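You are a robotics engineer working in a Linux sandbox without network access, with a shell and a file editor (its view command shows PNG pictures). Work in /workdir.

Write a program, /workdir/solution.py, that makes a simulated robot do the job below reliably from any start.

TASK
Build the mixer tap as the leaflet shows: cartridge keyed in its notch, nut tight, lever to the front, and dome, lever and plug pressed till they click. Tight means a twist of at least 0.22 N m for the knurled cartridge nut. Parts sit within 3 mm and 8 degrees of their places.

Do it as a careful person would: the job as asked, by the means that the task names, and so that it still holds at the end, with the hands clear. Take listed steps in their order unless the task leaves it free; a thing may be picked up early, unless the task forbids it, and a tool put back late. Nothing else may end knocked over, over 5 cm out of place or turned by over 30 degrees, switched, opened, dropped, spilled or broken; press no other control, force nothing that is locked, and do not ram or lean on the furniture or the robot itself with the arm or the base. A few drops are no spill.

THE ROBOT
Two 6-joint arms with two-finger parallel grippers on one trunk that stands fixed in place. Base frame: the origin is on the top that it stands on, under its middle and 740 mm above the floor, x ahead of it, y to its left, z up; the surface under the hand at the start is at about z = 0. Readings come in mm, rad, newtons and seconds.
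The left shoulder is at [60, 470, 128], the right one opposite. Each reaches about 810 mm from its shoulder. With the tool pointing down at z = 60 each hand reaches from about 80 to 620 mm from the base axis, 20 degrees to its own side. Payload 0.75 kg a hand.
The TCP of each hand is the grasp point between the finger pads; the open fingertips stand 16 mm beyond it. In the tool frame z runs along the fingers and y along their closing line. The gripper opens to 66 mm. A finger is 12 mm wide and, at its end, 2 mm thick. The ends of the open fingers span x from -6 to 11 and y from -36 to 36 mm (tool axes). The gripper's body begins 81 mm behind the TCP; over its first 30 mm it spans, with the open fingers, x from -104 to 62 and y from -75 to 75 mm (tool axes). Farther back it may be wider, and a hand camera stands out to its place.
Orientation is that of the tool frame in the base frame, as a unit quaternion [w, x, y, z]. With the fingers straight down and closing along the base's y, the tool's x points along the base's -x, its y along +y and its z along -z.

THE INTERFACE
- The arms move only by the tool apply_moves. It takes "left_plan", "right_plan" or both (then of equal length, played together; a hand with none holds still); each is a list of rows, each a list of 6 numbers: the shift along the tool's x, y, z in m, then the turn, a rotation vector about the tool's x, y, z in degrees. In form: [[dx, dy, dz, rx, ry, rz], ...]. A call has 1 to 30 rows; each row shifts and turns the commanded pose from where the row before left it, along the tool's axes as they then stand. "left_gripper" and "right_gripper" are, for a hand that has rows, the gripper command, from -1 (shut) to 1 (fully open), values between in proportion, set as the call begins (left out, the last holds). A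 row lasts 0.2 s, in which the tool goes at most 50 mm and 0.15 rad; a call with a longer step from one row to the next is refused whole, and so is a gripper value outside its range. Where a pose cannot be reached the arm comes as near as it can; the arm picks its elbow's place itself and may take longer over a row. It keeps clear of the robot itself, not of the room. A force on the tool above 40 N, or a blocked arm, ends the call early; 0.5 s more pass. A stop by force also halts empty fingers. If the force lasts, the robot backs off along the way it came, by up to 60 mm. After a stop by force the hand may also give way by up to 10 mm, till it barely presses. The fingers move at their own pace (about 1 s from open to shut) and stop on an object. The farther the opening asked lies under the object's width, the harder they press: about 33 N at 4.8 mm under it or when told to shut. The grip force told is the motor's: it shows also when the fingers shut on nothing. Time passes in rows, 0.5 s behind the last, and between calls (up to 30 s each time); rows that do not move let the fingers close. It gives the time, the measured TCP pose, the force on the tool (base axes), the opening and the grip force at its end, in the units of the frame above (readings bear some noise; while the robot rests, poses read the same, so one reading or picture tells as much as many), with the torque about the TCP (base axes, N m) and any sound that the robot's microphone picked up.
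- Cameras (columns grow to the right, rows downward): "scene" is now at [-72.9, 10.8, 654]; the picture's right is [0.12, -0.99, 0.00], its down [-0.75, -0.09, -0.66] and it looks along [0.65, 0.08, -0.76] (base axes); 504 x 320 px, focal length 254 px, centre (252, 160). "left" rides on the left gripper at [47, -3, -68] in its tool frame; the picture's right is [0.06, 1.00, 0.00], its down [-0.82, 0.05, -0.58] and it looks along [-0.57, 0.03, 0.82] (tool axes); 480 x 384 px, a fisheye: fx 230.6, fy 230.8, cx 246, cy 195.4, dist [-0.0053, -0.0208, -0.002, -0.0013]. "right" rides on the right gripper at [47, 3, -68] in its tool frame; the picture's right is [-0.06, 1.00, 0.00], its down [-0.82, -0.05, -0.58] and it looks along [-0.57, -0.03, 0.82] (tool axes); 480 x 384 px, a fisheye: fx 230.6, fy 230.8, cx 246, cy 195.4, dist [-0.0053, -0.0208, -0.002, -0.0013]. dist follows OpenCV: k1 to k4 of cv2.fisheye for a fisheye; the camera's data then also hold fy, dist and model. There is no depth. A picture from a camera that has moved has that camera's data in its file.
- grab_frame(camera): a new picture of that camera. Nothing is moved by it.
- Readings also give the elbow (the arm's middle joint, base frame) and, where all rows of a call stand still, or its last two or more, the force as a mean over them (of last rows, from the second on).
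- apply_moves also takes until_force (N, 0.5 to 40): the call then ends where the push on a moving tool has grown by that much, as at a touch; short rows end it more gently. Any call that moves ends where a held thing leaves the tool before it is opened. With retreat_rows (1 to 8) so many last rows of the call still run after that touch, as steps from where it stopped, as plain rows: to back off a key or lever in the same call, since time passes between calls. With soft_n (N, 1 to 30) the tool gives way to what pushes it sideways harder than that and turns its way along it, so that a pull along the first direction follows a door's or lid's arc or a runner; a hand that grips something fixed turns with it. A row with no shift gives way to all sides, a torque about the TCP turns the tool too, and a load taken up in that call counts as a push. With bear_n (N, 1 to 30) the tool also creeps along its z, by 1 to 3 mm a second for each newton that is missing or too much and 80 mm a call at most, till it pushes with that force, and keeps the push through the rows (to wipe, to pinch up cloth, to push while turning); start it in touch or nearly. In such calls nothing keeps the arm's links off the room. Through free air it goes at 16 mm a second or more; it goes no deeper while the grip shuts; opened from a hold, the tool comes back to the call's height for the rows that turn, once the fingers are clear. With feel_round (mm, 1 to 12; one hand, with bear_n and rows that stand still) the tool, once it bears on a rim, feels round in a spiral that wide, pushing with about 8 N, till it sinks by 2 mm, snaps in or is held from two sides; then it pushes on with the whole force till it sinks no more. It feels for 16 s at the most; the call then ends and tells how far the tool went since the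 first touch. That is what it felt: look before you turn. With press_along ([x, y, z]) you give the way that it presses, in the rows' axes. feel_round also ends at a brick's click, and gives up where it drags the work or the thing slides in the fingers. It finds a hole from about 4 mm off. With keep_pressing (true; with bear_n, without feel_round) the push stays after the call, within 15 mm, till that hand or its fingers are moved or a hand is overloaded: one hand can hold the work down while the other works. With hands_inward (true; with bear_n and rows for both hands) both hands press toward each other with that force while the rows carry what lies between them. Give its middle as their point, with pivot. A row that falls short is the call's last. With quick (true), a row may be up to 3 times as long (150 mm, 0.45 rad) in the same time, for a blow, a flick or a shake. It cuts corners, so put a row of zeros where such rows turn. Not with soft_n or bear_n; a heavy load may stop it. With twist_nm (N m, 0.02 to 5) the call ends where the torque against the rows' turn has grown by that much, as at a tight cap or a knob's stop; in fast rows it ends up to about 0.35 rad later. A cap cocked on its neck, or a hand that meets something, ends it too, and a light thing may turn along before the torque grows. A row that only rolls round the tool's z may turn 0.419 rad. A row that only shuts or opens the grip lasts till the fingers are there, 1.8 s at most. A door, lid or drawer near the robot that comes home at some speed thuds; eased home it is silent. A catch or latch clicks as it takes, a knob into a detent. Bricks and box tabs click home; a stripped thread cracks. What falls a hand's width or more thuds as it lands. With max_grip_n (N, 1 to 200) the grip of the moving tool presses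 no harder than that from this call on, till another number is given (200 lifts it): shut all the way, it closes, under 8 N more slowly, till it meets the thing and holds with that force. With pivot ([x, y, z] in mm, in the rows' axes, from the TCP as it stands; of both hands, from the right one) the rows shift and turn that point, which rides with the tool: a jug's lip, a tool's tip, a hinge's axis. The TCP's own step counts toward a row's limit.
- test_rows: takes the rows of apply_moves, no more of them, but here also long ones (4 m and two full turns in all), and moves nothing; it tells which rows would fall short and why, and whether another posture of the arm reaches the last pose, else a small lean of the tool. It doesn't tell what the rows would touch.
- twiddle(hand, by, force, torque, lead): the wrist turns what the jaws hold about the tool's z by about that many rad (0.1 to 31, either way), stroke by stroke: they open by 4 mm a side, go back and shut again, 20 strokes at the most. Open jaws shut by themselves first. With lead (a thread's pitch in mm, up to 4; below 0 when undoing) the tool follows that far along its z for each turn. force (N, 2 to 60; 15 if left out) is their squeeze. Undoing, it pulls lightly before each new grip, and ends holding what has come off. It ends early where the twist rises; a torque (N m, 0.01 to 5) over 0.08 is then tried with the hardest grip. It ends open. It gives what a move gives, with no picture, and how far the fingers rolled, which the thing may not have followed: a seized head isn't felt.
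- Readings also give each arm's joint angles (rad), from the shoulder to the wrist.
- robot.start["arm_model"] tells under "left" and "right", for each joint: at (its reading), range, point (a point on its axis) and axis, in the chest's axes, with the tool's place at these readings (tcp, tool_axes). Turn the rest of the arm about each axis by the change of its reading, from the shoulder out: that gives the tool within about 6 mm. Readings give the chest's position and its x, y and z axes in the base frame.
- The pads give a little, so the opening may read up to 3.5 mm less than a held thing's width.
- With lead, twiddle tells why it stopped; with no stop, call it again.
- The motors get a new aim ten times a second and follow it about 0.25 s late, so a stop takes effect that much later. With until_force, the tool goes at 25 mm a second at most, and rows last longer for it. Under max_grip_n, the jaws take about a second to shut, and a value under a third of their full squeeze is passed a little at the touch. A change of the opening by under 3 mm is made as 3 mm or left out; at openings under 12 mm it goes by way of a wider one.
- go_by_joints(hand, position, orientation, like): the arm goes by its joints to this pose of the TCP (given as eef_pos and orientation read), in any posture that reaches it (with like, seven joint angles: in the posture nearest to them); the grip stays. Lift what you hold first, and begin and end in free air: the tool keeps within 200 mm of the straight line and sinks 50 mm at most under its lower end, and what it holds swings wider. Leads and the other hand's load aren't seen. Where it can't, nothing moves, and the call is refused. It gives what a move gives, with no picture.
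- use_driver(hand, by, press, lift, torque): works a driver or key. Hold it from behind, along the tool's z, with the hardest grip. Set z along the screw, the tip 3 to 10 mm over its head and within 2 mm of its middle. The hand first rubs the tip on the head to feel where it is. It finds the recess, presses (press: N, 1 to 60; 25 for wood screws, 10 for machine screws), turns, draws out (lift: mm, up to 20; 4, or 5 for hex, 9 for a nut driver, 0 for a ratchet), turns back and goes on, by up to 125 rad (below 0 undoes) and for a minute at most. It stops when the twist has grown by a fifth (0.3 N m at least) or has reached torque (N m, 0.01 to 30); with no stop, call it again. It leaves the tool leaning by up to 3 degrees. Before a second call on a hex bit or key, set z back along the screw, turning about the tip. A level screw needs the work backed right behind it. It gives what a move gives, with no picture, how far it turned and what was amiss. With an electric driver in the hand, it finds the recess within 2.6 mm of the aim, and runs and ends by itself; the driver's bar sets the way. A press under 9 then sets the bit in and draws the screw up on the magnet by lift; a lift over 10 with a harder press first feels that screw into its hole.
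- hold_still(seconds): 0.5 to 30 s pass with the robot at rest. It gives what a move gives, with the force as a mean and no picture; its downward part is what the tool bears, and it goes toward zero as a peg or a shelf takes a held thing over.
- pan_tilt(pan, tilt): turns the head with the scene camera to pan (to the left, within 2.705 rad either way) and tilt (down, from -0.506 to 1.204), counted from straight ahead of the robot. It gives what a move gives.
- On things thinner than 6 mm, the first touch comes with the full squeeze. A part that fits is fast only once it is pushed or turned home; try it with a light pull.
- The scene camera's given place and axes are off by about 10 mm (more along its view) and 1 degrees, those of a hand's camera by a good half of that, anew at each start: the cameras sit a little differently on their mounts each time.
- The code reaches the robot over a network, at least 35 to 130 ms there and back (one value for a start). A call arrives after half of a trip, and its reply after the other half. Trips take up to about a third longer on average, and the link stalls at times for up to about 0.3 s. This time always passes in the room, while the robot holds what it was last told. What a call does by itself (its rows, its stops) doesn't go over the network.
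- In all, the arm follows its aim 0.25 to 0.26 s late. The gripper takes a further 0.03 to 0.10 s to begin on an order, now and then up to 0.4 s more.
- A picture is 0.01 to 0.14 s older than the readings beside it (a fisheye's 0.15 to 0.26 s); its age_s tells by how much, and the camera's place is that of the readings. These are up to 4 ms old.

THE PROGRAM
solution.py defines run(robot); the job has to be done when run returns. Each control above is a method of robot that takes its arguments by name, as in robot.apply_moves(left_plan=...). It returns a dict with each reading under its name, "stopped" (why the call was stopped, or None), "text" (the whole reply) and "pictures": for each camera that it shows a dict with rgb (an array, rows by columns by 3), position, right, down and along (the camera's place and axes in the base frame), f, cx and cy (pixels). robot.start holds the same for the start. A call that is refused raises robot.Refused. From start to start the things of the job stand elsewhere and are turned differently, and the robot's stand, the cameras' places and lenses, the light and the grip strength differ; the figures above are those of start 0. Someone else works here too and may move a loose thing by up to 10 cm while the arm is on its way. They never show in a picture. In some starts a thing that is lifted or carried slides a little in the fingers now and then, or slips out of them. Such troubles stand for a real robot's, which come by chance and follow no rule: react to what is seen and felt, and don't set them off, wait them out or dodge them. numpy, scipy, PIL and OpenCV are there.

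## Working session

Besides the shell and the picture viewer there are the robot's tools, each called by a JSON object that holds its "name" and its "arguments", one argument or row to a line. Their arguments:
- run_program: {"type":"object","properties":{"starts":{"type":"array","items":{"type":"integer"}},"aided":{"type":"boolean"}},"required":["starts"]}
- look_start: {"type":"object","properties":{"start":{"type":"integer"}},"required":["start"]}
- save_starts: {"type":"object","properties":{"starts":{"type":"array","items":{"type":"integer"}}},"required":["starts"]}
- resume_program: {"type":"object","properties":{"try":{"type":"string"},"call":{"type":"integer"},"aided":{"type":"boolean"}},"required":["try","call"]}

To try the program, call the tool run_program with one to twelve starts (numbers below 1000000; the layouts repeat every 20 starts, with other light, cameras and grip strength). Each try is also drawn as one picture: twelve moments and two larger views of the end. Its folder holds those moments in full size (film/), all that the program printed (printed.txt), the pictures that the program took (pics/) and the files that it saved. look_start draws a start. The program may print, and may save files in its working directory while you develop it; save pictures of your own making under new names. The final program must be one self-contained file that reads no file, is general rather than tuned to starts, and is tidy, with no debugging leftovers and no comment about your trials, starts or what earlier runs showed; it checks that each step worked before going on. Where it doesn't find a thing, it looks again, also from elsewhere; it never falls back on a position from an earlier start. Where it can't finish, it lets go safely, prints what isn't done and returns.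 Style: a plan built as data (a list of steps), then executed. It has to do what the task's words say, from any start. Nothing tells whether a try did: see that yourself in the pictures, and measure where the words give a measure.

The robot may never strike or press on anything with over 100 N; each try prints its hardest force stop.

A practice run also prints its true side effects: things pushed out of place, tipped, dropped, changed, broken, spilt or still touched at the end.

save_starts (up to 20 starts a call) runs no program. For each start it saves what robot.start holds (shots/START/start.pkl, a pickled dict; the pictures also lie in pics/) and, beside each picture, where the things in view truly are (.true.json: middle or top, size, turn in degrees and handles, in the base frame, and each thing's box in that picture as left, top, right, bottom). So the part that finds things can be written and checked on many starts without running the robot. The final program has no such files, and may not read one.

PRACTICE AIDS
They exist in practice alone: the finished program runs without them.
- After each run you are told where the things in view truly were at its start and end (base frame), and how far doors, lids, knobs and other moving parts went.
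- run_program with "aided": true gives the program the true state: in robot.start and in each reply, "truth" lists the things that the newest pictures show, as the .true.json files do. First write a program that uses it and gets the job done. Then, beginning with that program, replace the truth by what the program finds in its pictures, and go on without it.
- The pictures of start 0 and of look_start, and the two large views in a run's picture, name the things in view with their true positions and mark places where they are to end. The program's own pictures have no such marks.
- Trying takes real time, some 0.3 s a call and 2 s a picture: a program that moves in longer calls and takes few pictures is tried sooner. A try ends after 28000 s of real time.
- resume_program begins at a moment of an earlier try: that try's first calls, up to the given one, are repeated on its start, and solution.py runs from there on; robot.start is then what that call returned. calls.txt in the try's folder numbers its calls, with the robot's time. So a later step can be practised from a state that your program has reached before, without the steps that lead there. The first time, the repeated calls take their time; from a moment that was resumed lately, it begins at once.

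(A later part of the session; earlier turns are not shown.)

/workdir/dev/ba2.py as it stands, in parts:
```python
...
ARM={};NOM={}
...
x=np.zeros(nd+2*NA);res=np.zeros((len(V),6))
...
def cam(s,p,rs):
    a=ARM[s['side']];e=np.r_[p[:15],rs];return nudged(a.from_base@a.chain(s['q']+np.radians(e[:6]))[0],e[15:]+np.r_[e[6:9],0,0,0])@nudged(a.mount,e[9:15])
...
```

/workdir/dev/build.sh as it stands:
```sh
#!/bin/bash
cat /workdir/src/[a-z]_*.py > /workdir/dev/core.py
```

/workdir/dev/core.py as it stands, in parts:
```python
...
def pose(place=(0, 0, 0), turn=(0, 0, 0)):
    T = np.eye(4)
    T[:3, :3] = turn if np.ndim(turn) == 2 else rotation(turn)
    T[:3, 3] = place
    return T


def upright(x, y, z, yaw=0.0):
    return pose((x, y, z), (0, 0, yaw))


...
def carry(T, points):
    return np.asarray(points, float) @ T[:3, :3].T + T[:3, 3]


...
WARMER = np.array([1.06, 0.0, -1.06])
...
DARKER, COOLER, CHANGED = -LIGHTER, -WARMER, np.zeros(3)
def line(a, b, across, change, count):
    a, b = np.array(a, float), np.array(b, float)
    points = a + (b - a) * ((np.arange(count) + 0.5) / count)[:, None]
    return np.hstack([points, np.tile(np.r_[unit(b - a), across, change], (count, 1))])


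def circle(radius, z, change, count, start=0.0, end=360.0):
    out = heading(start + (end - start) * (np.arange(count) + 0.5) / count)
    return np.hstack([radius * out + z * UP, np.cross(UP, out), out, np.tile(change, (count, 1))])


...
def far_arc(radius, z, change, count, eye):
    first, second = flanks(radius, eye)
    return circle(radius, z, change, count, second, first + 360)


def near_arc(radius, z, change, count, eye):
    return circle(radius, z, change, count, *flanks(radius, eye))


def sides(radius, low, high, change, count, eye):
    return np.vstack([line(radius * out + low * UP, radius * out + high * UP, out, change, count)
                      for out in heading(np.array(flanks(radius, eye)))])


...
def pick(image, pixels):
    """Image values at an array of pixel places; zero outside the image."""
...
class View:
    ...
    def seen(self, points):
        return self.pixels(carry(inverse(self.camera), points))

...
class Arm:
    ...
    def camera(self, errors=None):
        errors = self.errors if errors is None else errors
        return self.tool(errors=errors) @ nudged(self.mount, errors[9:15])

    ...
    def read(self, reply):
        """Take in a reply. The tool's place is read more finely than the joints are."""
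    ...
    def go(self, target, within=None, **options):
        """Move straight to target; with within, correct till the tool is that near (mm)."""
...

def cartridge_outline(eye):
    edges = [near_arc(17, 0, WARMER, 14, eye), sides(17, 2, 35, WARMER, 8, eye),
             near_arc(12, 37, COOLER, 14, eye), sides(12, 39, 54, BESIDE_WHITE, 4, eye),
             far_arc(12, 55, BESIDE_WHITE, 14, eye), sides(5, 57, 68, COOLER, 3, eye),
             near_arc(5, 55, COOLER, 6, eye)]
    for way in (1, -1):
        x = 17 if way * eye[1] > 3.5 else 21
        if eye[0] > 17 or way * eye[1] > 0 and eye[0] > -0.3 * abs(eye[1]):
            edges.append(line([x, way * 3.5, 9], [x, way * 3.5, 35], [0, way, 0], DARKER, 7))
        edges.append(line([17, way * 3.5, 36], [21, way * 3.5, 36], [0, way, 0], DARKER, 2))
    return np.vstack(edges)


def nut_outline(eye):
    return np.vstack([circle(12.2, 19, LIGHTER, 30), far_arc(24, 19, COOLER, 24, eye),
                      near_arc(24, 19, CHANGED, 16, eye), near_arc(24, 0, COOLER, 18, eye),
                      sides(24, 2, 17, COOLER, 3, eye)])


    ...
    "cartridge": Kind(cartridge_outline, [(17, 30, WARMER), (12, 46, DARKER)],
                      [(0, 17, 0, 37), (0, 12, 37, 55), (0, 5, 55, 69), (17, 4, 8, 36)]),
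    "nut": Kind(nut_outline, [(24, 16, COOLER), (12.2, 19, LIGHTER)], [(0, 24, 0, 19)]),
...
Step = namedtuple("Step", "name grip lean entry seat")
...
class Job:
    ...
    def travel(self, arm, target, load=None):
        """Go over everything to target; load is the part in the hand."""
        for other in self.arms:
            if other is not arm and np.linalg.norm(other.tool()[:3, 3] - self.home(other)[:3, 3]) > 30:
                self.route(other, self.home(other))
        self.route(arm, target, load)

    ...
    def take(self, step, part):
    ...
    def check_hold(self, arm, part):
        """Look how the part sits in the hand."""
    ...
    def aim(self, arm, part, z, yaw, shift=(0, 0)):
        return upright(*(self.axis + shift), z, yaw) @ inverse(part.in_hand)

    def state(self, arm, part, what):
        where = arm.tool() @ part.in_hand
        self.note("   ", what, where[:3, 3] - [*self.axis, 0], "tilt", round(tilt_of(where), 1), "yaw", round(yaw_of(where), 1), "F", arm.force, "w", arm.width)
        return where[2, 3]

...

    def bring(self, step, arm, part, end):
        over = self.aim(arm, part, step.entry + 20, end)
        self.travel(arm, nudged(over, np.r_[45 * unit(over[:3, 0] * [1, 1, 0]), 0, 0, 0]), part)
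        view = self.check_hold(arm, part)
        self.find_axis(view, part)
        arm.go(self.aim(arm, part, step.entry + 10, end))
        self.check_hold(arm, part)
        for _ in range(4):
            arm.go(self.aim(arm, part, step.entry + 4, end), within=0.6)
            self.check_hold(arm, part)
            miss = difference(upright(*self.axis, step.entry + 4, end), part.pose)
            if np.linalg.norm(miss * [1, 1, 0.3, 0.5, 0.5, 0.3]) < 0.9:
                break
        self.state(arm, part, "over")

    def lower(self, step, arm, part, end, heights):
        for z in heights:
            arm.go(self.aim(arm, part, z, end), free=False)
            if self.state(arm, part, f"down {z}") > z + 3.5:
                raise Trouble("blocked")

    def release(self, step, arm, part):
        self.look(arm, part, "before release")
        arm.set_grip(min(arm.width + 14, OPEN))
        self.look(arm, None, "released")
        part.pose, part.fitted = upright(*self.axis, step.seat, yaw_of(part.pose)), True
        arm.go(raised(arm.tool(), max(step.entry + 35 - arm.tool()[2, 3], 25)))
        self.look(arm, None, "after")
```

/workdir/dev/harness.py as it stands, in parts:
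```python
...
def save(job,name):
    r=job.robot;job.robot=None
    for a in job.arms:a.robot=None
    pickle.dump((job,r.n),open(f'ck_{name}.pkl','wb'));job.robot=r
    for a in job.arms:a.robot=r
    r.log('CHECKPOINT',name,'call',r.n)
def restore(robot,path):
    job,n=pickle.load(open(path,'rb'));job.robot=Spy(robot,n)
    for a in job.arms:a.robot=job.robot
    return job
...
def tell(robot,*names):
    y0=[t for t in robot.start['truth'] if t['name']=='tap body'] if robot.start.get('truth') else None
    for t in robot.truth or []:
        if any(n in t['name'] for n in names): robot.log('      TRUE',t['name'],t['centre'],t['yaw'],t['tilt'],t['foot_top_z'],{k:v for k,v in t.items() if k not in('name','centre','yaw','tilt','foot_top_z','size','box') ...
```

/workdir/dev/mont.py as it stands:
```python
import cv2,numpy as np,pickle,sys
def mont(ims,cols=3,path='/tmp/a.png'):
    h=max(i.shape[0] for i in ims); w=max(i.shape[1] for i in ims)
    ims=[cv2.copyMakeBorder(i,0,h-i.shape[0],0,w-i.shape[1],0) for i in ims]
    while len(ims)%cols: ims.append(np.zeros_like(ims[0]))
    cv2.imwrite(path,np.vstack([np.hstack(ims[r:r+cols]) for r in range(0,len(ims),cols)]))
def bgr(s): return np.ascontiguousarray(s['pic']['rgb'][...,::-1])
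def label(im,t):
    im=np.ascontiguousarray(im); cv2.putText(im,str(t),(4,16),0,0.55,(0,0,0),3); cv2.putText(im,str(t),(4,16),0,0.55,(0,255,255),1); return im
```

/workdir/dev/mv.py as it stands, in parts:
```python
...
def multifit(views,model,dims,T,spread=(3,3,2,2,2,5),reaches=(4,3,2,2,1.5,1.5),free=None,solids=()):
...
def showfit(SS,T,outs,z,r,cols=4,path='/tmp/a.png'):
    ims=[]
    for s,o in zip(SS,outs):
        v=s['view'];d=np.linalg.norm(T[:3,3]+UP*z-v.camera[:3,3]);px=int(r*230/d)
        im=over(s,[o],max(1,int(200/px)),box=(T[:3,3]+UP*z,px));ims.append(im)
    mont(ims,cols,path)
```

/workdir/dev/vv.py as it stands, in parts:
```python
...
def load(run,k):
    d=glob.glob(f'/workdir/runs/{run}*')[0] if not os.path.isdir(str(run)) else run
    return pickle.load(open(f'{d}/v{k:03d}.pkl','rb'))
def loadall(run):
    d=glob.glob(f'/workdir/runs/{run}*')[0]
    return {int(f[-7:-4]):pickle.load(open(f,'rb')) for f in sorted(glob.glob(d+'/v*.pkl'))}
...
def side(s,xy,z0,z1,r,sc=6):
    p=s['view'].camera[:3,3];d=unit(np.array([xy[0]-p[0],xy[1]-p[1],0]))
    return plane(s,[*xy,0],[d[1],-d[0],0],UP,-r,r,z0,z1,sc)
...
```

View /tmp/a.png

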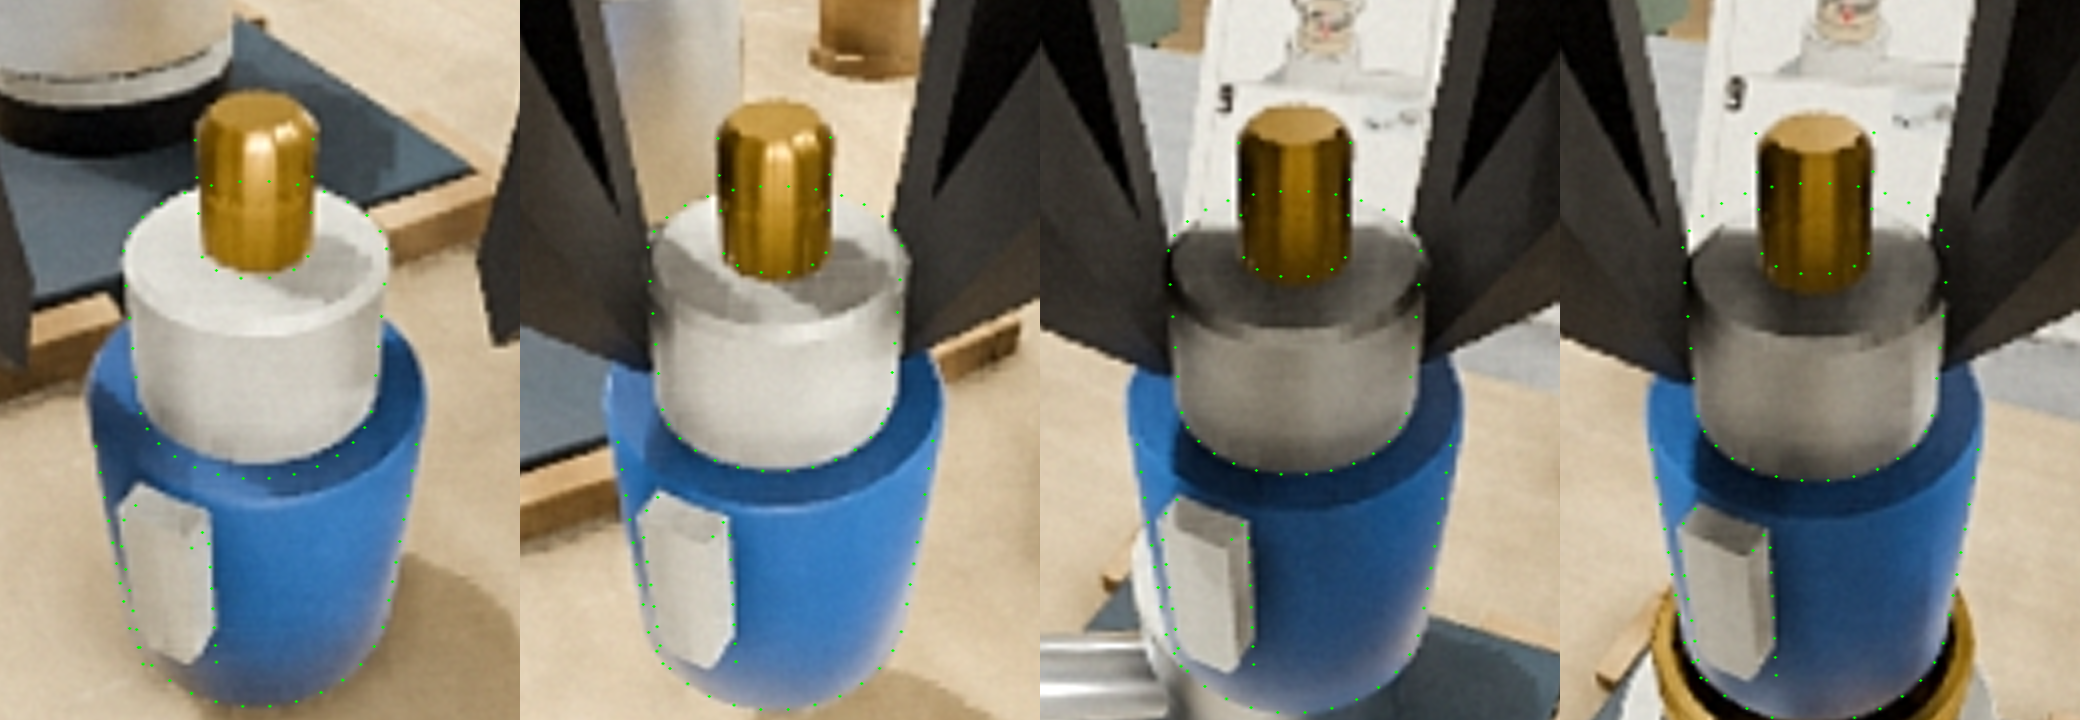

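```bash
cd /workdir/dev; cat >> ba2.py <<'E'
for n,s in enumerate(V):
    i=list(ARM).index(s['side']);s['view'].camera=cam(s,x[nd+i*NA:nd+(i+1)*NA],res[n]);s['view'].focal=s['f0']
pickle.dump(V,open('V0.pkl','wb'))
E
time python3 ba2.py | tail -25 | head -4; python3 - <<'E'
from vv import *
V=pickle.load(open('V0.pkl','rb'))
for n,s in enumerate(V): print(n,s['side'][0],s['tag'],s['view'].camera[:3,3].round(0),end=' | ')
E
```

```text
2 9572 0.224
3 9568 0.221
4 9568 0.216
5 9553 0.214
0 l start [ 16. 105. 311.] | 1 r start [   5. -157.  355.] | 2 l home [-65. 198. 307.] | 3 l over [  7. 147. 278.] | 4 l body [-40.  80. 249.] | 5 l body [-39.  79. 230.] | 6 l up [ 42. 148. 211.] | 7 l measure [ 42. 148. 190.] | 8 l up [ 14. 142. 179.] | 9 l measure [ 13. 142. 129.] | 10 l up [  6. 198. 166.] | 11 l measure [  8. 201. 116.] | 12 l up [ 12. 250. 166.] | 13 l measure [ 12. 250. 116.] | 14 l up [124. 200. 248.] | 15 l measure [122. 198. 246.] | 16 l up [-143.  199.  169.] | 17 l measure [-142.  198.  138.] | 18 l up [-168.  188.  167.] | 19 l measure [-167.  189.   72.] | 20 r home [ -63. -198.  305.] | 21 r over [  13. -142.  271.] | 22 r body [-42. -75. 252.] | 23 r body [-42. -73. 227.] | 24 r up [ 49. -68. 196.] | 25 r measure [ 51. -70. 148.] | 26 r up [ 34. -82. 171.] | 27 r measure [ 32. -82.  88.] | 28 r up [  32. -104.  170.] | 29 r measure [  34. -105.  128.] | 30 r up [  50. -224.  218.] | 31 r measure [  49. -226.  177.] | 32 r up [  52. -267.  168.] | 33 r measure [  50. -267.   83.] | 34 r up [ -24. -192.  168.] | 35 r measure [ -24. -196.  134.] | 36 r up [ -28. -239.  186.] | 37 r measure [ -24. -238.   80.] | 38 r up [   2. -239.  215.] | 39 r measure [   1. -239.  185.] | 40 l start [ 16. 105. 311.] | 41 r start [   5. -157.  355.] | 42 l survey [-25. 168.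 300.] | 43 l survey [ 58. 168. 263.] | 44 l survey [ 76. 242. 268.] | 45 l survey [-38. 100. 259.] | 46 r survey [ -23. -166.  295.] | 47 r survey [  61. -164.  258.] | 48 r survey [  70. -241.  264.] | 49 r survey [-41. -96. 256.] | 50 l spot black ring [-62. 187. 146.] | 51 l spot black ring [-60. 187. 108.] | 52 l spot black ring [-61. 189.  92.] | 
real	0m28.488s
user	0m53.530s
sys	0m0.845s
```

```bash
cd /workdir/dev; python3 - <<'E'
from vv import *
V=pickle.load(open('V0.pkl','rb'))
S=loadall('015');S4=loadall('014')
c=(-29.4,-124.9)
ims=[side(S[3],c,5,95,28,8),side(V[37],c,5,95,28,8),side(V[27],(145,-65),5,95,28,8)]
ims+= [side(V[37],(-30,-220),0,50,32,7),side(V[33],(66,-244),0,50,20,7)]
ims2=[side(V[19],(0,0),60,140,28,8),side(V[27],(55,-135),5,75,34,8),side(V[33],(55,-135),5,75,34,8)]
mont(ims[:3]+ims2,3)
E
```

```text
(no output)
```

View /tmp/a.png

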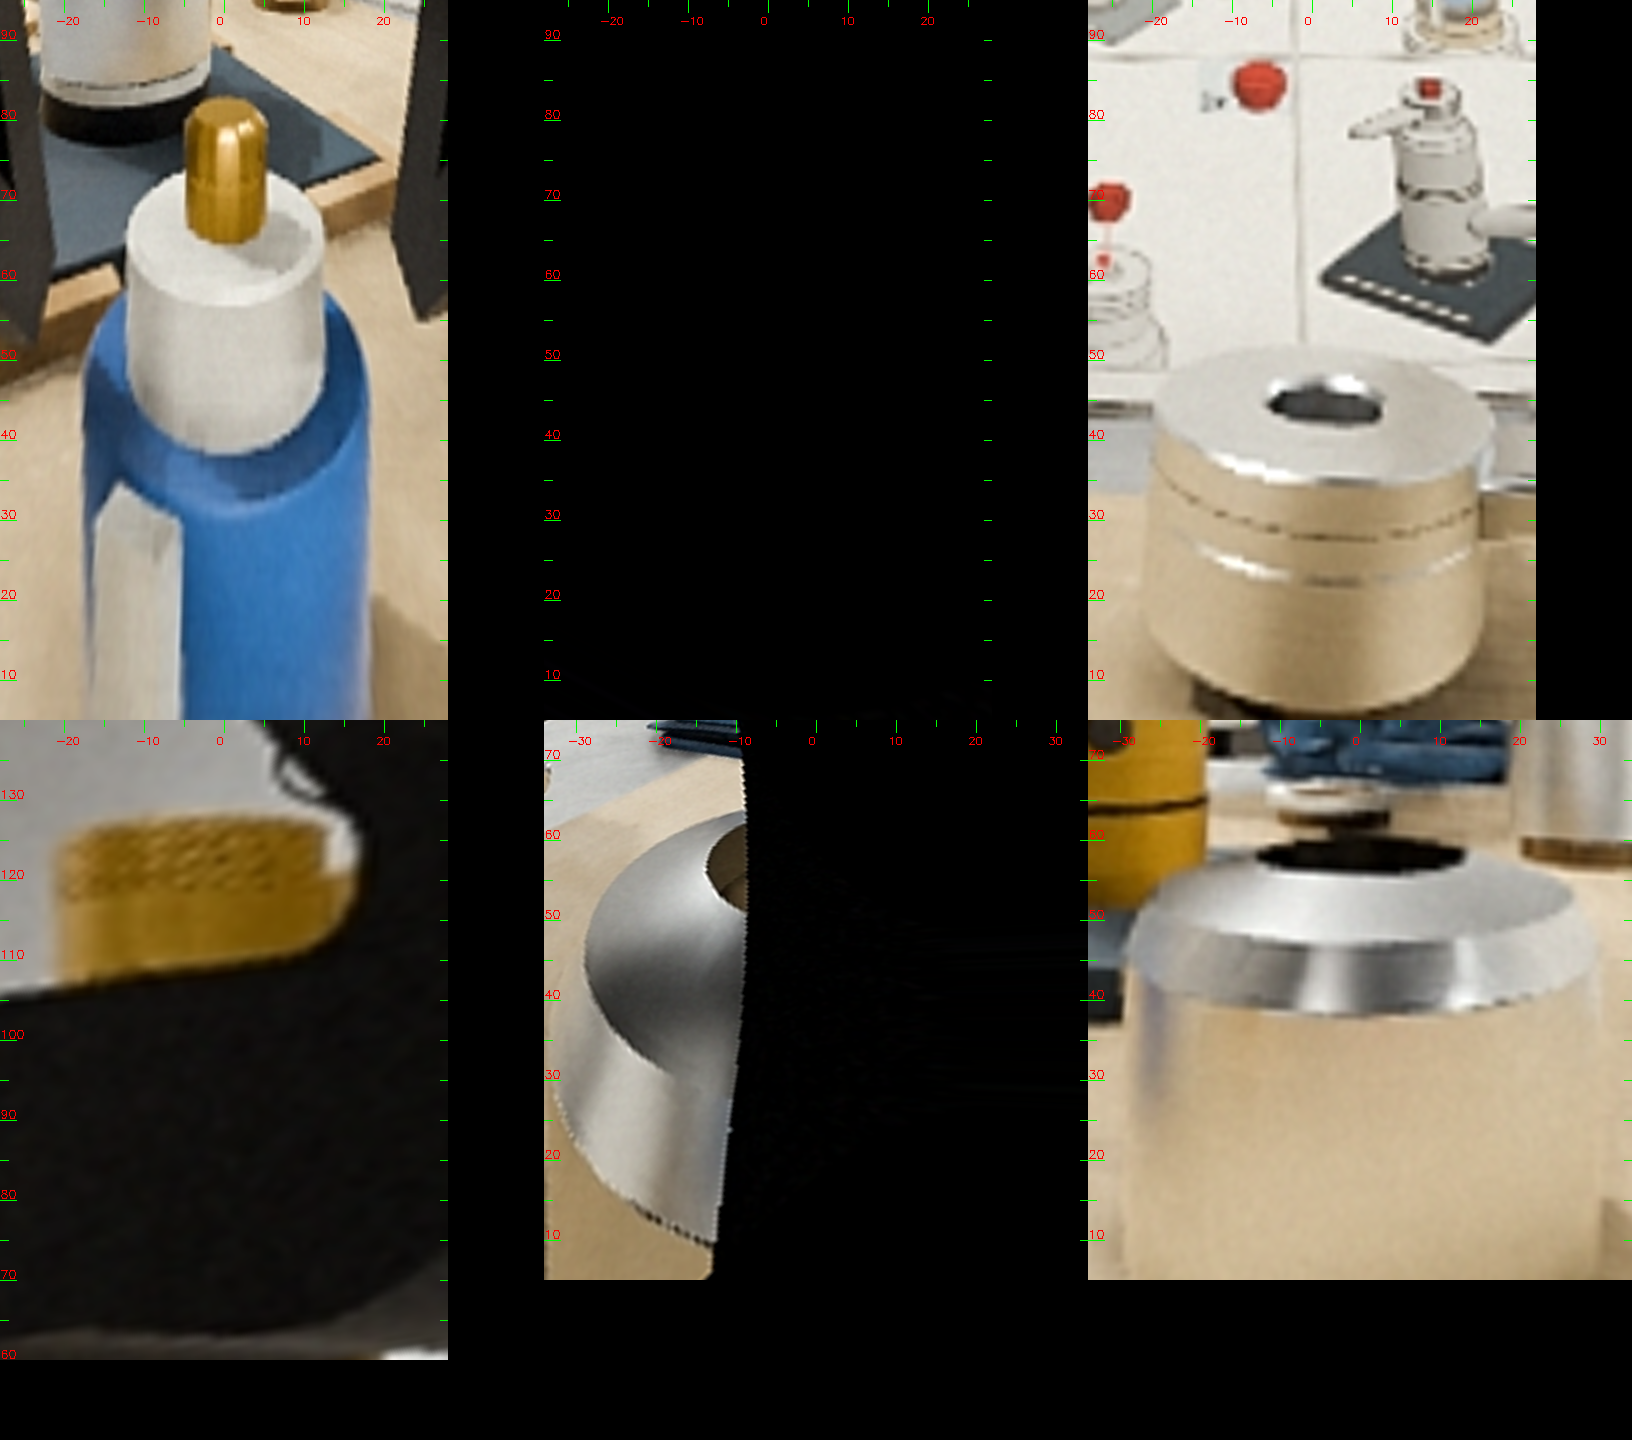

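```bash
cd /workdir/dev; cat > fitc.py <<'E'
from mv import *
V=pickle.load(open('V0.pkl','rb'))
def near(views,p,dmax,z=20):
    out=[]
    for s in views:
        v=s['view'];q=np.array([*p[:2],p[2]+z],float)
        if np.linalg.norm(q-v.camera[:3,3])<dmax and pick(cv2.erode(v.clear,np.ones((25,25))),v.seen(q[None]))[0]>.9: out.append(s)
    return out
if __name__=='__main__':
    S=loadall('015');S4=loadall('014')
    SS=near(V,(-29.4,-124.9,12),260,35)+[S[k] for k in(1,2,3)]+[S4[k] for k in (1,2,3)];print(len(SS))
    def cart(eye,r0,z0,r,zs,rs,rn,zb,zt,rt,rst,zst,rtop,ztop,kw,kr,k0,k1):
        E=[near_arc(r0,z0,WARMER,14,eye),sides(r,4,36,WARMER,10,eye),near_arc(rs,zs,CHANGED,14,eye),near_arc(rn,zb,COOLER,14,eye),sides(rn,42,53,CHANGED,4,eye),far_arc(rt,zt,CHANGED,14,eye),sides(rst,57,66,CHANGED,4,eye),near_arc(rst,zst,COOLER,8,eye),far_arc(rtop,ztop,CHANGED,6,eye)]
        for way in(1,-1):
            x=16.6 if way*eye[1]>3.5 else kr
            if eye[0]>17:
                E.append(line([x,way*kw,14],[x,way*kw,32],[0,way,0],DARKER,7))
        if eye[0]>17: E+= [line([17,-3,k1],[17,3,k1],[0,0,1],DARKER,3),line([kr,-2,k0],[kr,2,k0],[0,0,-1],DARKER,3)]
        return np.vstack(E)
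    D=dict(r0=17,z0=0,r=17,zs=39,rs=17,rn=12,zb=39,zt=54,rt=12,rst=5,zst=55,rtop=3.5,ztop=69,kw=3.5,kr=21,k0=10,k1=37)
    T,d,o=multifit([s['view'] for s in SS],cart,D,upright(-29.4,-124.9,12,-145),spread=(2,2,.01,.01,.01,2))
    showfit(SS[-4:],T,o[-4:],35,42)
E
python3 fitc.py
```

```text
9
pose [ -29.77 -125.39   12.  ] [   0.     -0.   -147.08] tilt 0.0 {'r0': 16.93, 'z0': 0.87, 'r': 17.0, 'zs': 40.99, 'rs': 16.97, 'rn': 12.08, 'zb': 40.23, 'zt': 55.39, 'rt': 12.05, 'rst': 4.92, 'zst': 56.33, 'rtop': 3.78, 'ztop': 69.35, 'kw': 4.04, 'kr': 19.03, 'k0': 12.5, 'k1': 38.93} hits 778 of 1074
```

View /tmp/a.png

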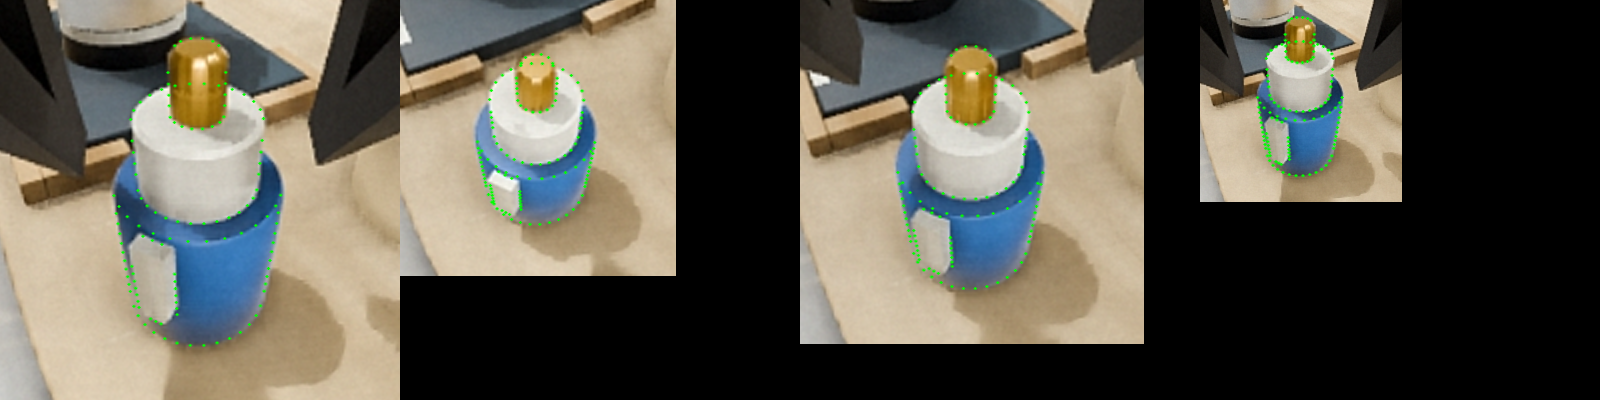

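```bash
cd /workdir/dev; cat > /tmp/f.py <<'E'
import sys; sys.path.insert(0,'/workdir/dev')
exec(open('fitc.py').read().split("    T,d,o=")[0].replace("if __name__=='__main__':","if 1:"))
D.update(zs=40.5,zb=40.2,zt=55.3,zst=56,k0=13.5,k1=38.9,z0=.8)
T,d,o=multifit([s['view'] for s in SS],cart,D,upright(-29.7,-125.4,12,-145),spread=(2,2,.01,.01,.01,2),free=('kw','k0','k1'))
s=S[3];ims=[top(s,T[:2,3],12+38.5,26,14),top(S[1],T[:2,3],12+38.5,26,14)]
for im in ims:
    for p in carry(T,[[16.6,3.5,0],[21,3.5,0],[21,-3.5,0],[16.6,-3.5,0]]): cv2.circle(im,(int((26-(p[1]-T[1,3]))*14),int((26-(p[0]-T[0,3]))*14)),2,(0,0,255),-1)
mont(ims,2)
E
python3 /tmp/f.py
```

```text
9
pose [ -29.73 -125.23   12.  ] [   0.     -0.   -144.37] tilt 0.0 {'r0': 17.0, 'z0': 0.8, 'r': 17.0, 'zs': 40.5, 'rs': 17.0, 'rn': 12.0, 'zb': 40.2, 'zt': 55.3, 'rt': 12.0, 'rst': 5.0, 'zst': 56.0, 'rtop': 3.5, 'ztop': 69.0, 'kw': 3.18, 'kr': 21.0, 'k0': 16.52, 'k1': 38.79} hits 755 of 1094
```

View /tmp/a.png

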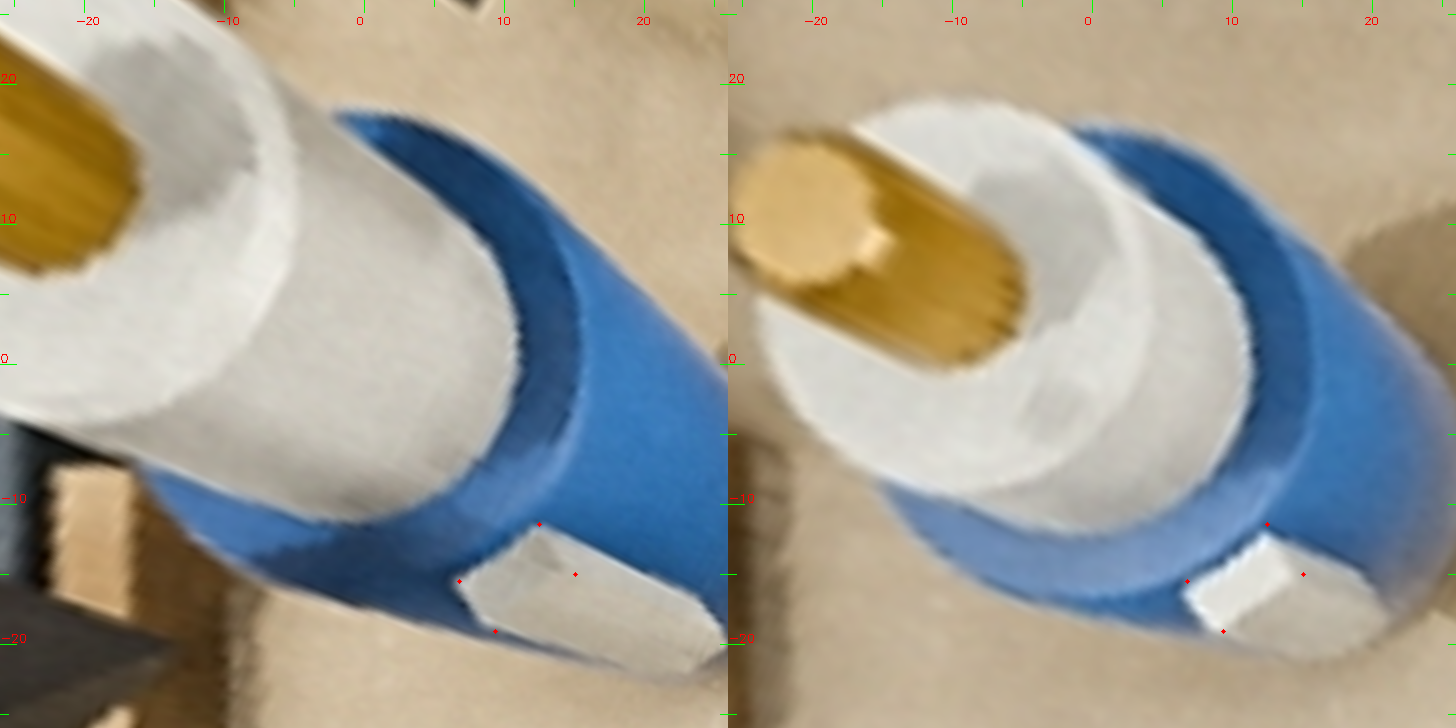

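```bash
cd /workdir; python3 - <<'E'
p='src/e_kinds.py';s=open(p).read()
a=s.index('def cartridge_outline');b=s.index('def nut_outline')
s=s[:a]+'''def cartridge_outline(eye):
    edges = [near_arc(17, 0.5, WARMER, 14, eye), sides(17, 3, 38, WARMER, 10, eye),
             near_arc(12, 40, COOLER, 14, eye), sides(12, 42, 53, CHANGED, 3, eye),
             far_arc(12, 55, CHANGED, 14, eye), sides(4.9, 58, 66, CHANGED, 4, eye),
             near_arc(4.9, 55.7, COOLER, 7, eye), far_arc(3.8, 69, CHANGED, 6, eye)]
    for way in (1, -1):
        x = 16.7 if way * eye[1] > 3.3 else 20.8
        if eye[0] > 17 or way * eye[1] > 0 and eye[0] > -0.3 * abs(eye[1]):
            edges.append(line([x, way * 3.3, 19], [x, way * 3.3, 37], [0, way, 0], DARKER, 8))
    if eye[0] > 0:
        edges.append(line([17, -3, 38.5], [17, 3, 38.5], [0, 0, 1], DARKER, 3))
    return np.vstack(edges)


'''+s[b:]
s=s.replace("[(0, 17, 0, 37), (0, 12, 37, 55), (0, 5, 55, 69), (17, 4, 8, 36)]","[(0, 17, 0, 40), (0, 12, 40, 55), (0, 5, 55, 69), (17, 4, 16, 39)]")
open(p,'w').write(s)
E
bash dev/build.sh; cat > solution.py <<'E'
import sys; sys.path.insert(0,'/workdir/dev')
from core import *
from harness import *
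def run(robot):
    job=restore(robot,'/workdir/runs/015_start0/ck_over4.pkl');robot=job.robot
    arm=job.arms[1];part=[p for p in job.parts if p.name=='cartridge'][0]
    part.in_hand=part.in_hand@pose((0,0,-2.8))
    for off in [(0,0),(0,0),(1,0),(-1,0),(0,1),(0,-1),(.7,.7),(-.7,.7),(.7,-.7),(-.7,-.7),(1.6,0),(-1.6,0),(0,1.6),(0,-1.6)]:
        arm.go(job.aim(arm,part,138,180,off))
        arm.go(job.aim(arm,part,132,180,off));job.check_hold(arm,part)
        arm.go(job.aim(arm,part,127,180,off));job.state(arm,part,f'off {off}')
        arm.go(job.aim(arm,part,120.5,180,off),free=False);job.state(arm,part,'   PECK')
E
```

```text
(no output)
```

{"name": "resume_program", "arguments": {
  "try": "015_start0",
  "call": 199,
  "aided": true
}}

```text
start 0: the program ran to its end; ended at 286 s after 70 calls; force stops 0; side effects: mx cartridge is still touched; picture: runs/016_start0/film.png
truly, at the start (base frame, mm): black base ring middle [245.0, 145.0, 26.0], turned -90.0 degrees; white slide ring middle [245.0, 240.0, 23.0], turned -90.0 degrees; white slide ring middle [330.0, 200.0, 23.0], turned -90.0 degrees; swivel spout middle [420.0, 187.0, 60.0], turned 90.0 degrees; blue tap cartridge middle [244.0, -116.0, 47.0], turned -55.0 degrees; knurled cartridge nut middle [245.0, -210.0, 22.0], turned -90.0 degrees; chrome dome middle [330.0, -125.0, 35.0], turned -90.0 degrees; tap lever middle [420.0, -93.0, 37.0], turned 0.0 degrees; red lever plug middle [341.0, -234.0, 19.0], turned -95.0 degrees; tap body middle [275.0, 10.0, 68.0], turned -90.0 degrees; tap parts board middle [330.0, 10.0, 28.0], turned -90.0 degrees; mixer tap leaflet middle [619.0, -17.0, 133.0], turned -78.0 degrees; folded blue t-shirt middle [391.0, -447.0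, 29.0], turned -89.0 degrees; blue work t-shirt middle [378.0, 479.0, 54.0], its own corners (two of the hem, then the upper outer ends) [[467.0, 449.0, 2.0], [418.0, 468.0, 1.0], [481.0, 540.0, 16.0], [451.0, 522.0, 5.0]], the middle of its top edge [349.0, 484.0, 98.0], 10% lying open; folded blue t-shirt middle [397.0, -443.0, 9.0], turned -91.0 degrees
truly, at the end (base frame, mm): black base ring middle [275.0, 10.0, 30.0], turned -95.0 degrees; white slide ring middle [276.0, 10.0, 39.0], turned -104.0 degrees; white slide ring middle [275.0, 10.0, 95.0], turned -115.0 degrees; swivel spout middle [224.0, 60.0, 83.0], turned 136.0 degrees; blue tap cartridge middle [274.0, 9.0, 156.0], turned -91.0 degrees; knurled cartridge nut middle [245.0, -210.0, 22.0], turned -90.0 degrees; chrome dome middle [330.0, -125.0, 35.0], turned -90.0 degrees; tap lever middle [420.0, -94.0, 36.0], turned 0.0 degrees; red lever plug middle [341.0, -234.0, 19.0], turned -95.0 degrees; tap body middle [275.0, 10.0, 68.0], turned -90.0 degrees; tap parts board middle [330.0, 10.0, 28.0], turned -90.0 degrees; blue work t-shirt middle [378.0, 479.0, 54.0], its own corners (two of the hem, then the upper outer ends) [[467.0, 449.0, 2.0], [418.0, 468.0, 1.0], [481.0, 540.0, 16.0], [451.0, 522.0, 5.0]], the middle of its top edge [349.0, 484.0, 98.0], 10% lying open; mixer tap leaflet middle [619.0, -17.0, 133.0], turned -78.0 degrees
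```

```bash
cd /workdir; cut -c1-160 runs/016_start0/log.txt | grep -v ' look '
```

```text
[202 229s]    hold 22.4 [ 0.84 -0.01  1.81  1.59 -0.91  3.01] 72 0.74 in hand [26.68  0.22 57.15] tilt 0.9
[203 230s]     off (0, 0) [ -0.57   0.78 124.82] tilt 0.1 yaw 179.9 F [2.76 9.86 1.6 ] w 22.4
[204 231s]        PECK [ -0.35   0.72 120.52] tilt 0.1 yaw -179.9 F [1.57 4.68 2.3 ] w 22.4
[207 233s]    hold 22.4 [ 1.51 -0.07  3.53  0.35 -0.22  0.66] 78 0.79 in hand [28.19  0.16 60.68] tilt 0.4
[208 234s]     off (0, 0) [  0.64   1.15 130.34] tilt 0.2 yaw 179.7 F [2.11 7.17 1.4 ] w 22.4
[209 235s]        PECK [  0.68   0.56 119.23] tilt 0.3 yaw 179.8 F [1.68 5.07 0.6 ] w 22.4
[212 238s]    hold 22.4 [ 0.49  0.08 -0.29 -0.13  0.49 -0.15] 82 0.84 in hand [28.68  0.24 60.38] tilt 0.4
[213 239s]     off (1, 0) [  0.99   0.34 126.71] tilt 0.2 yaw -179.9 F [3.24 9.05 1.  ] w 22.4
[214 240s]        PECK [  0.4    0.82 120.65] tilt 0.2 yaw -179.8 F [2.73 8.36 1.4 ] w 22.4
[217 242s]    hold 22.4 [ 0.26 -0.03 -0.27  0.03  0.33  0.03] 79 0.81 in hand [28.94  0.21 60.12] tilt 0.3
[218 243s]     off (-1, 0) [  0.27  -0.38 128.27] tilt 0.2 yaw 179.9 F [0.01 0.6  1.9 ] w 22.4
[219 244s]        PECK [ -0.23   0.11 121.64] tilt 0.1 yaw 179.7 F [0.52 0.99 2.2 ] w 22.4
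[222 246s]    hold 22.4 [-0.03 -0.04  0.29  0.04  0.03 -0.02] 82 0.83 in hand [28.91  0.17 60.4 ] tilt 0.1
[223 247s]     off (0, 1) [ -1.11   0.84 127.47] tilt 0.1 yaw 179.8 F [0.33 1.8  2.6 ] w 22.4
[224 248s]        PECK [ -0.22   0.31 119.18] tilt 0.1 yaw 179.9 F [-0.17  1.7   2.3 ] w 22.4
[227 250s]    hold 22.4 [ 0.08  0.09 -0.04 -0.07  0.09  0.1 ] 80 0.82 in hand [28.99  0.26 60.36] tilt 0.1
[228 251s]     off (0, -1) [ -0.12  -0.99 127.7 ] tilt 0.1 yaw -180.0 F [0.11 0.4  1.7 ] w 22.4
[229 252s]        PECK [ -0.48  -0.42 119.96] tilt 0.2 yaw -179.9 F [0.84 2.29 2.1 ] w 22.4
[232 254s]    hold 22.4 [-0.12 -0.03  0.08  0.04 -0.15 -0.02] 81 0.82 in hand [28.87  0.22 60.44] tilt 0.1
[233 255s]     off (0.7, 0.7) [  1.23   1.15 126.75] tilt 0.1 yaw -179.9 F [1.11 0.38 2.8 ] w 22.4
[234 256s]        PECK [  0.97   1.26 121.05] tilt 0.2 yaw 179.8 F [0.22 1.   2.  ] w 22.4
[237 258s]    hold 22.4 [ 0.9  -0.07 -0.52  0.07  1.07 -0.06] 82 0.84 in hand [29.77  0.16 59.91] tilt 0.9
[238 260s]     off (-0.7, 0.7) [ -1.14  -0.62 126.37] tilt 0.2 yaw 179.9 F [3.42 7.85 1.1 ] w 22.4
[239 261s]        PECK [  0.14   0.57 121.04] tilt 0.5 yaw 179.8 F [0.8  0.19 2.5 ] w 22.4
[242 263s]    hold 22.4 [-0.01  0.06 -0.02 -0.08 -0.01  0.03] 77 0.79 in hand [29.76  0.21 59.89] tilt 0.1
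[243 264s]     off (0.7, -0.7) [  0.38  -0.68 128.13] tilt 0.1 yaw -179.8 F [0.11 0.7  2.6 ] w 22.4
[244 265s]        PECK [  0.47  -0.54 122.19] tilt 0.2 yaw -179.7 F [-1.4   0.12  2.6 ] w 22.4
[247 267s]    hold 22.4 [ 0.11  0.02 -0.02 -0.13  0.2  -0.15] 80 0.81 in hand [29.87  0.23 59.87] tilt 0.2
[248 268s]     off (-0.7, -0.7) [ -1.05  -0.93 126.6 ] tilt 0.1 yaw -179.9 F [2.52 7.56 1.5 ] w 22.4
[249 269s]        PECK [  0.63  -0.42 122.34] tilt 0.3 yaw -180.0 F [-0.02 -1.1   1.7 ] w 22.4
[252 271s]    hold 22.4 [-0.16 -0.02 -0.09  0.02 -0.3  -0.07] 78 0.8 in hand [29.71  0.21 59.79] tilt 0.4
[253 272s]     off (1.6, 0) [  2.38   0.72 128.27] tilt 0.2 yaw 179.9 F [-0.38  1.31  2.5 ] w 22.4
[254 273s]        PECK [  1.96   0.86 120.75] tilt 0.3 yaw 179.8 F [0.52 1.09 1.9 ] w 22.4
[257 275s]    hold 22.4 [ 3.38 -0.01  3.4   0.27  1.43  0.44] 81 0.79 in hand [33.09  0.2  63.18] tilt 1.3
[258 276s]     off (-1.6, 0) [ -1.01  -1.24 125.5 ] tilt 0.5 yaw 179.7 F [3.45 9.25 1.4 ] w 22.4
[259 277s]        PECK [ -0.85  -0.45 120.32] tilt 0.2 yaw 179.9 F [2.53 8.36 1.7 ] w 22.4
[262 280s]    hold 22.4 [-0.49  0.13  0.38 -0.27 -0.46 -0.17] 83 0.82 in hand [32.6   0.33 63.57] tilt 0.4
[263 281s]     off (0, 1.6) [ -0.51   1.65 125.91] tilt 0.2 yaw -179.9 F [-2.4  -6.56 -2.1 ] w 22.4
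[264 282s]        PECK [  0.56   1.46 120.75] tilt 0.1 yaw -179.7 F [0.68 4.99 2.2 ] w 22.4
[267 284s]    hold 22.4 [ 1.18 -0.08 -0.57  0.1   1.3   0.03] 85 0.83 in hand [33.78  0.25 62.99] tilt 1.2
[268 285s]     off (0, -1.6) [ -0.43  -1.25 125.77] tilt 0.1 yaw 180.0 F [3.35 9.25 1.7 ] w 22.4
[269 286s]        PECK [ -0.04  -0.49 120.86] tilt 0.3 yaw 179.8 F [-0.67  1.71  1.1 ] w 22.4
```

```bash
cd /workdir; python3 - <<'E'
p='src/f_job.py';s=open(p).read()
a=s.index('    def bring');b=s.index('    def lower')
s=s[:a]+'''    def bring(self, step, arm, part, end):
        over = self.aim(arm, part, step.entry + 22, end)
        self.travel(arm, over, part)
        self.check_hold(arm, part)
        arm.go(self.aim(arm, part, step.entry + 12, end))
        arm.go(self.aim(arm, part, step.entry + 5, end))
        self.check_hold(arm, part)
        self.state(arm, part, "over")

'''+s[b:]
open(p,'w').write(s)
E
bash dev/build.sh; cat > solution.py <<'E'
import sys; sys.path.insert(0,'/workdir/dev')
from core import *
from harness import *
def run(robot):
    job=restore(robot,'/workdir/runs/013_start0/ck_done3.pkl');robot=job.robot
    [p for p in job.parts if p.name=='white ring'][1].pose[2,3]=92
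    for i,(st,zs) in enumerate([(Step('cartridge',(17,23,40),15,124,87),(119,112,104)),(Step('nut',(24,5,19),10,142,124),(136,128,122))],4):
        part=[p for p in job.parts if p.name==st.name and not p.fitted][0]
        arm,end=job.take(st,part);tell(robot,st.name[:5]);save(job,f'took{i}')
        if arm.width<10: return
        job.bring(st,arm,part,end);tell(robot,st.name[:5],'body');save(job,f'over{i}')
        job.lower(st,arm,part,end,zs)
        job.release(st,arm,part);tell(robot,st.name[:5],'body');save(job,f'done{i}')
E
```

```text
(no output)
```

{"name": "resume_program", "arguments": {
  "try": "013_start0",
  "call": 164,
  "aided": true
}}

```text
start 0: the program crashed; ended at 247 s after 51 calls; force stops 0; side effects: mx nut is still touched; picture: runs/017_start0/film.png
truly, at the start (base frame, mm): black base ring middle [245.0, 145.0, 26.0], turned -90.0 degrees; white slide ring middle [245.0, 240.0, 23.0], turned -90.0 degrees; white slide ring middle [330.0, 200.0, 23.0], turned -90.0 degrees; swivel spout middle [420.0, 187.0, 60.0], turned 90.0 degrees; blue tap cartridge middle [244.0, -116.0, 47.0], turned -55.0 degrees; knurled cartridge nut middle [245.0, -210.0, 22.0], turned -90.0 degrees; chrome dome middle [330.0, -125.0, 35.0], turned -90.0 degrees; tap lever middle [420.0, -93.0, 37.0], turned 0.0 degrees; red lever plug middle [341.0, -234.0, 19.0], turned -95.0 degrees; tap body middle [275.0, 10.0, 68.0], turned -90.0 degrees; tap parts board middle [330.0, 10.0, 28.0], turned -90.0 degrees; mixer tap leaflet middle [619.0, -17.0, 133.0], turned -78.0 degrees; folded blue t-shirt middle [391.0, -447.0, 29.0], turned -89.0 degrees; blue work t-shirt middle [378.0, 479.0, 54.0], its own corners (two of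 the hem, then the upper outer ends) [[467.0, 449.0, 2.0], [418.0, 468.0, 1.0], [481.0, 540.0, 16.0], [451.0, 522.0, 5.0]], the middle of its top edge [349.0, 484.0, 98.0], 10% lying open; folded blue t-shirt middle [397.0, -443.0, 9.0], turned -91.0 degrees
truly, at the end (base frame, mm): black base ring middle [275.0, 10.0, 30.0], turned -95.0 degrees; white slide ring middle [276.0, 10.0, 39.0], turned -104.0 degrees; white slide ring middle [275.0, 10.0, 95.0], turned -115.0 degrees; swivel spout middle [224.0, 60.0, 83.0], turned 136.0 degrees; blue tap cartridge middle [274.0, 11.0, 135.0], turned -90.0 degrees; knurled cartridge nut middle [276.0, 11.0, 134.0], turned -85.0 degrees; chrome dome middle [330.0, -125.0, 35.0], turned -90.0 degrees; tap lever middle [420.0, -93.0, 36.0], turned 0.0 degrees; red lever plug middle [341.0, -234.0, 19.0], turned -95.0 degrees; tap body middle [275.0, 10.0, 68.0], turned -90.0 degrees; tap parts board middle [330.0, 10.0, 28.0], turned -90.0 degrees; blue work t-shirt middle [378.0, 479.0, 54.0], its own corners (two of the hem, then the upper outer ends) [[467.0, 449.0, 2.0], [418.0, 468.0, 1.0], [481.0, 540.0, 16.0], [451.0, 522.0, 5.0]], the middle of its top edge [349.0, 484.0, 98.0], 10% lying open; mixer tap leaflet middle [619.0, -17.0, 133.0], turned -78.0 degrees
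Traceback (most recent call last):
  File "solution.py", line 12, in run
    job.lower(st,arm,part,end,zs)
    ~~~~~~~~~^^^^^^^^^^^^^^^^^^^^
  File "/workdir/dev/core.py", line 992, in lower
    raise Trouble("blocked")
core.Trouble: blocked
```

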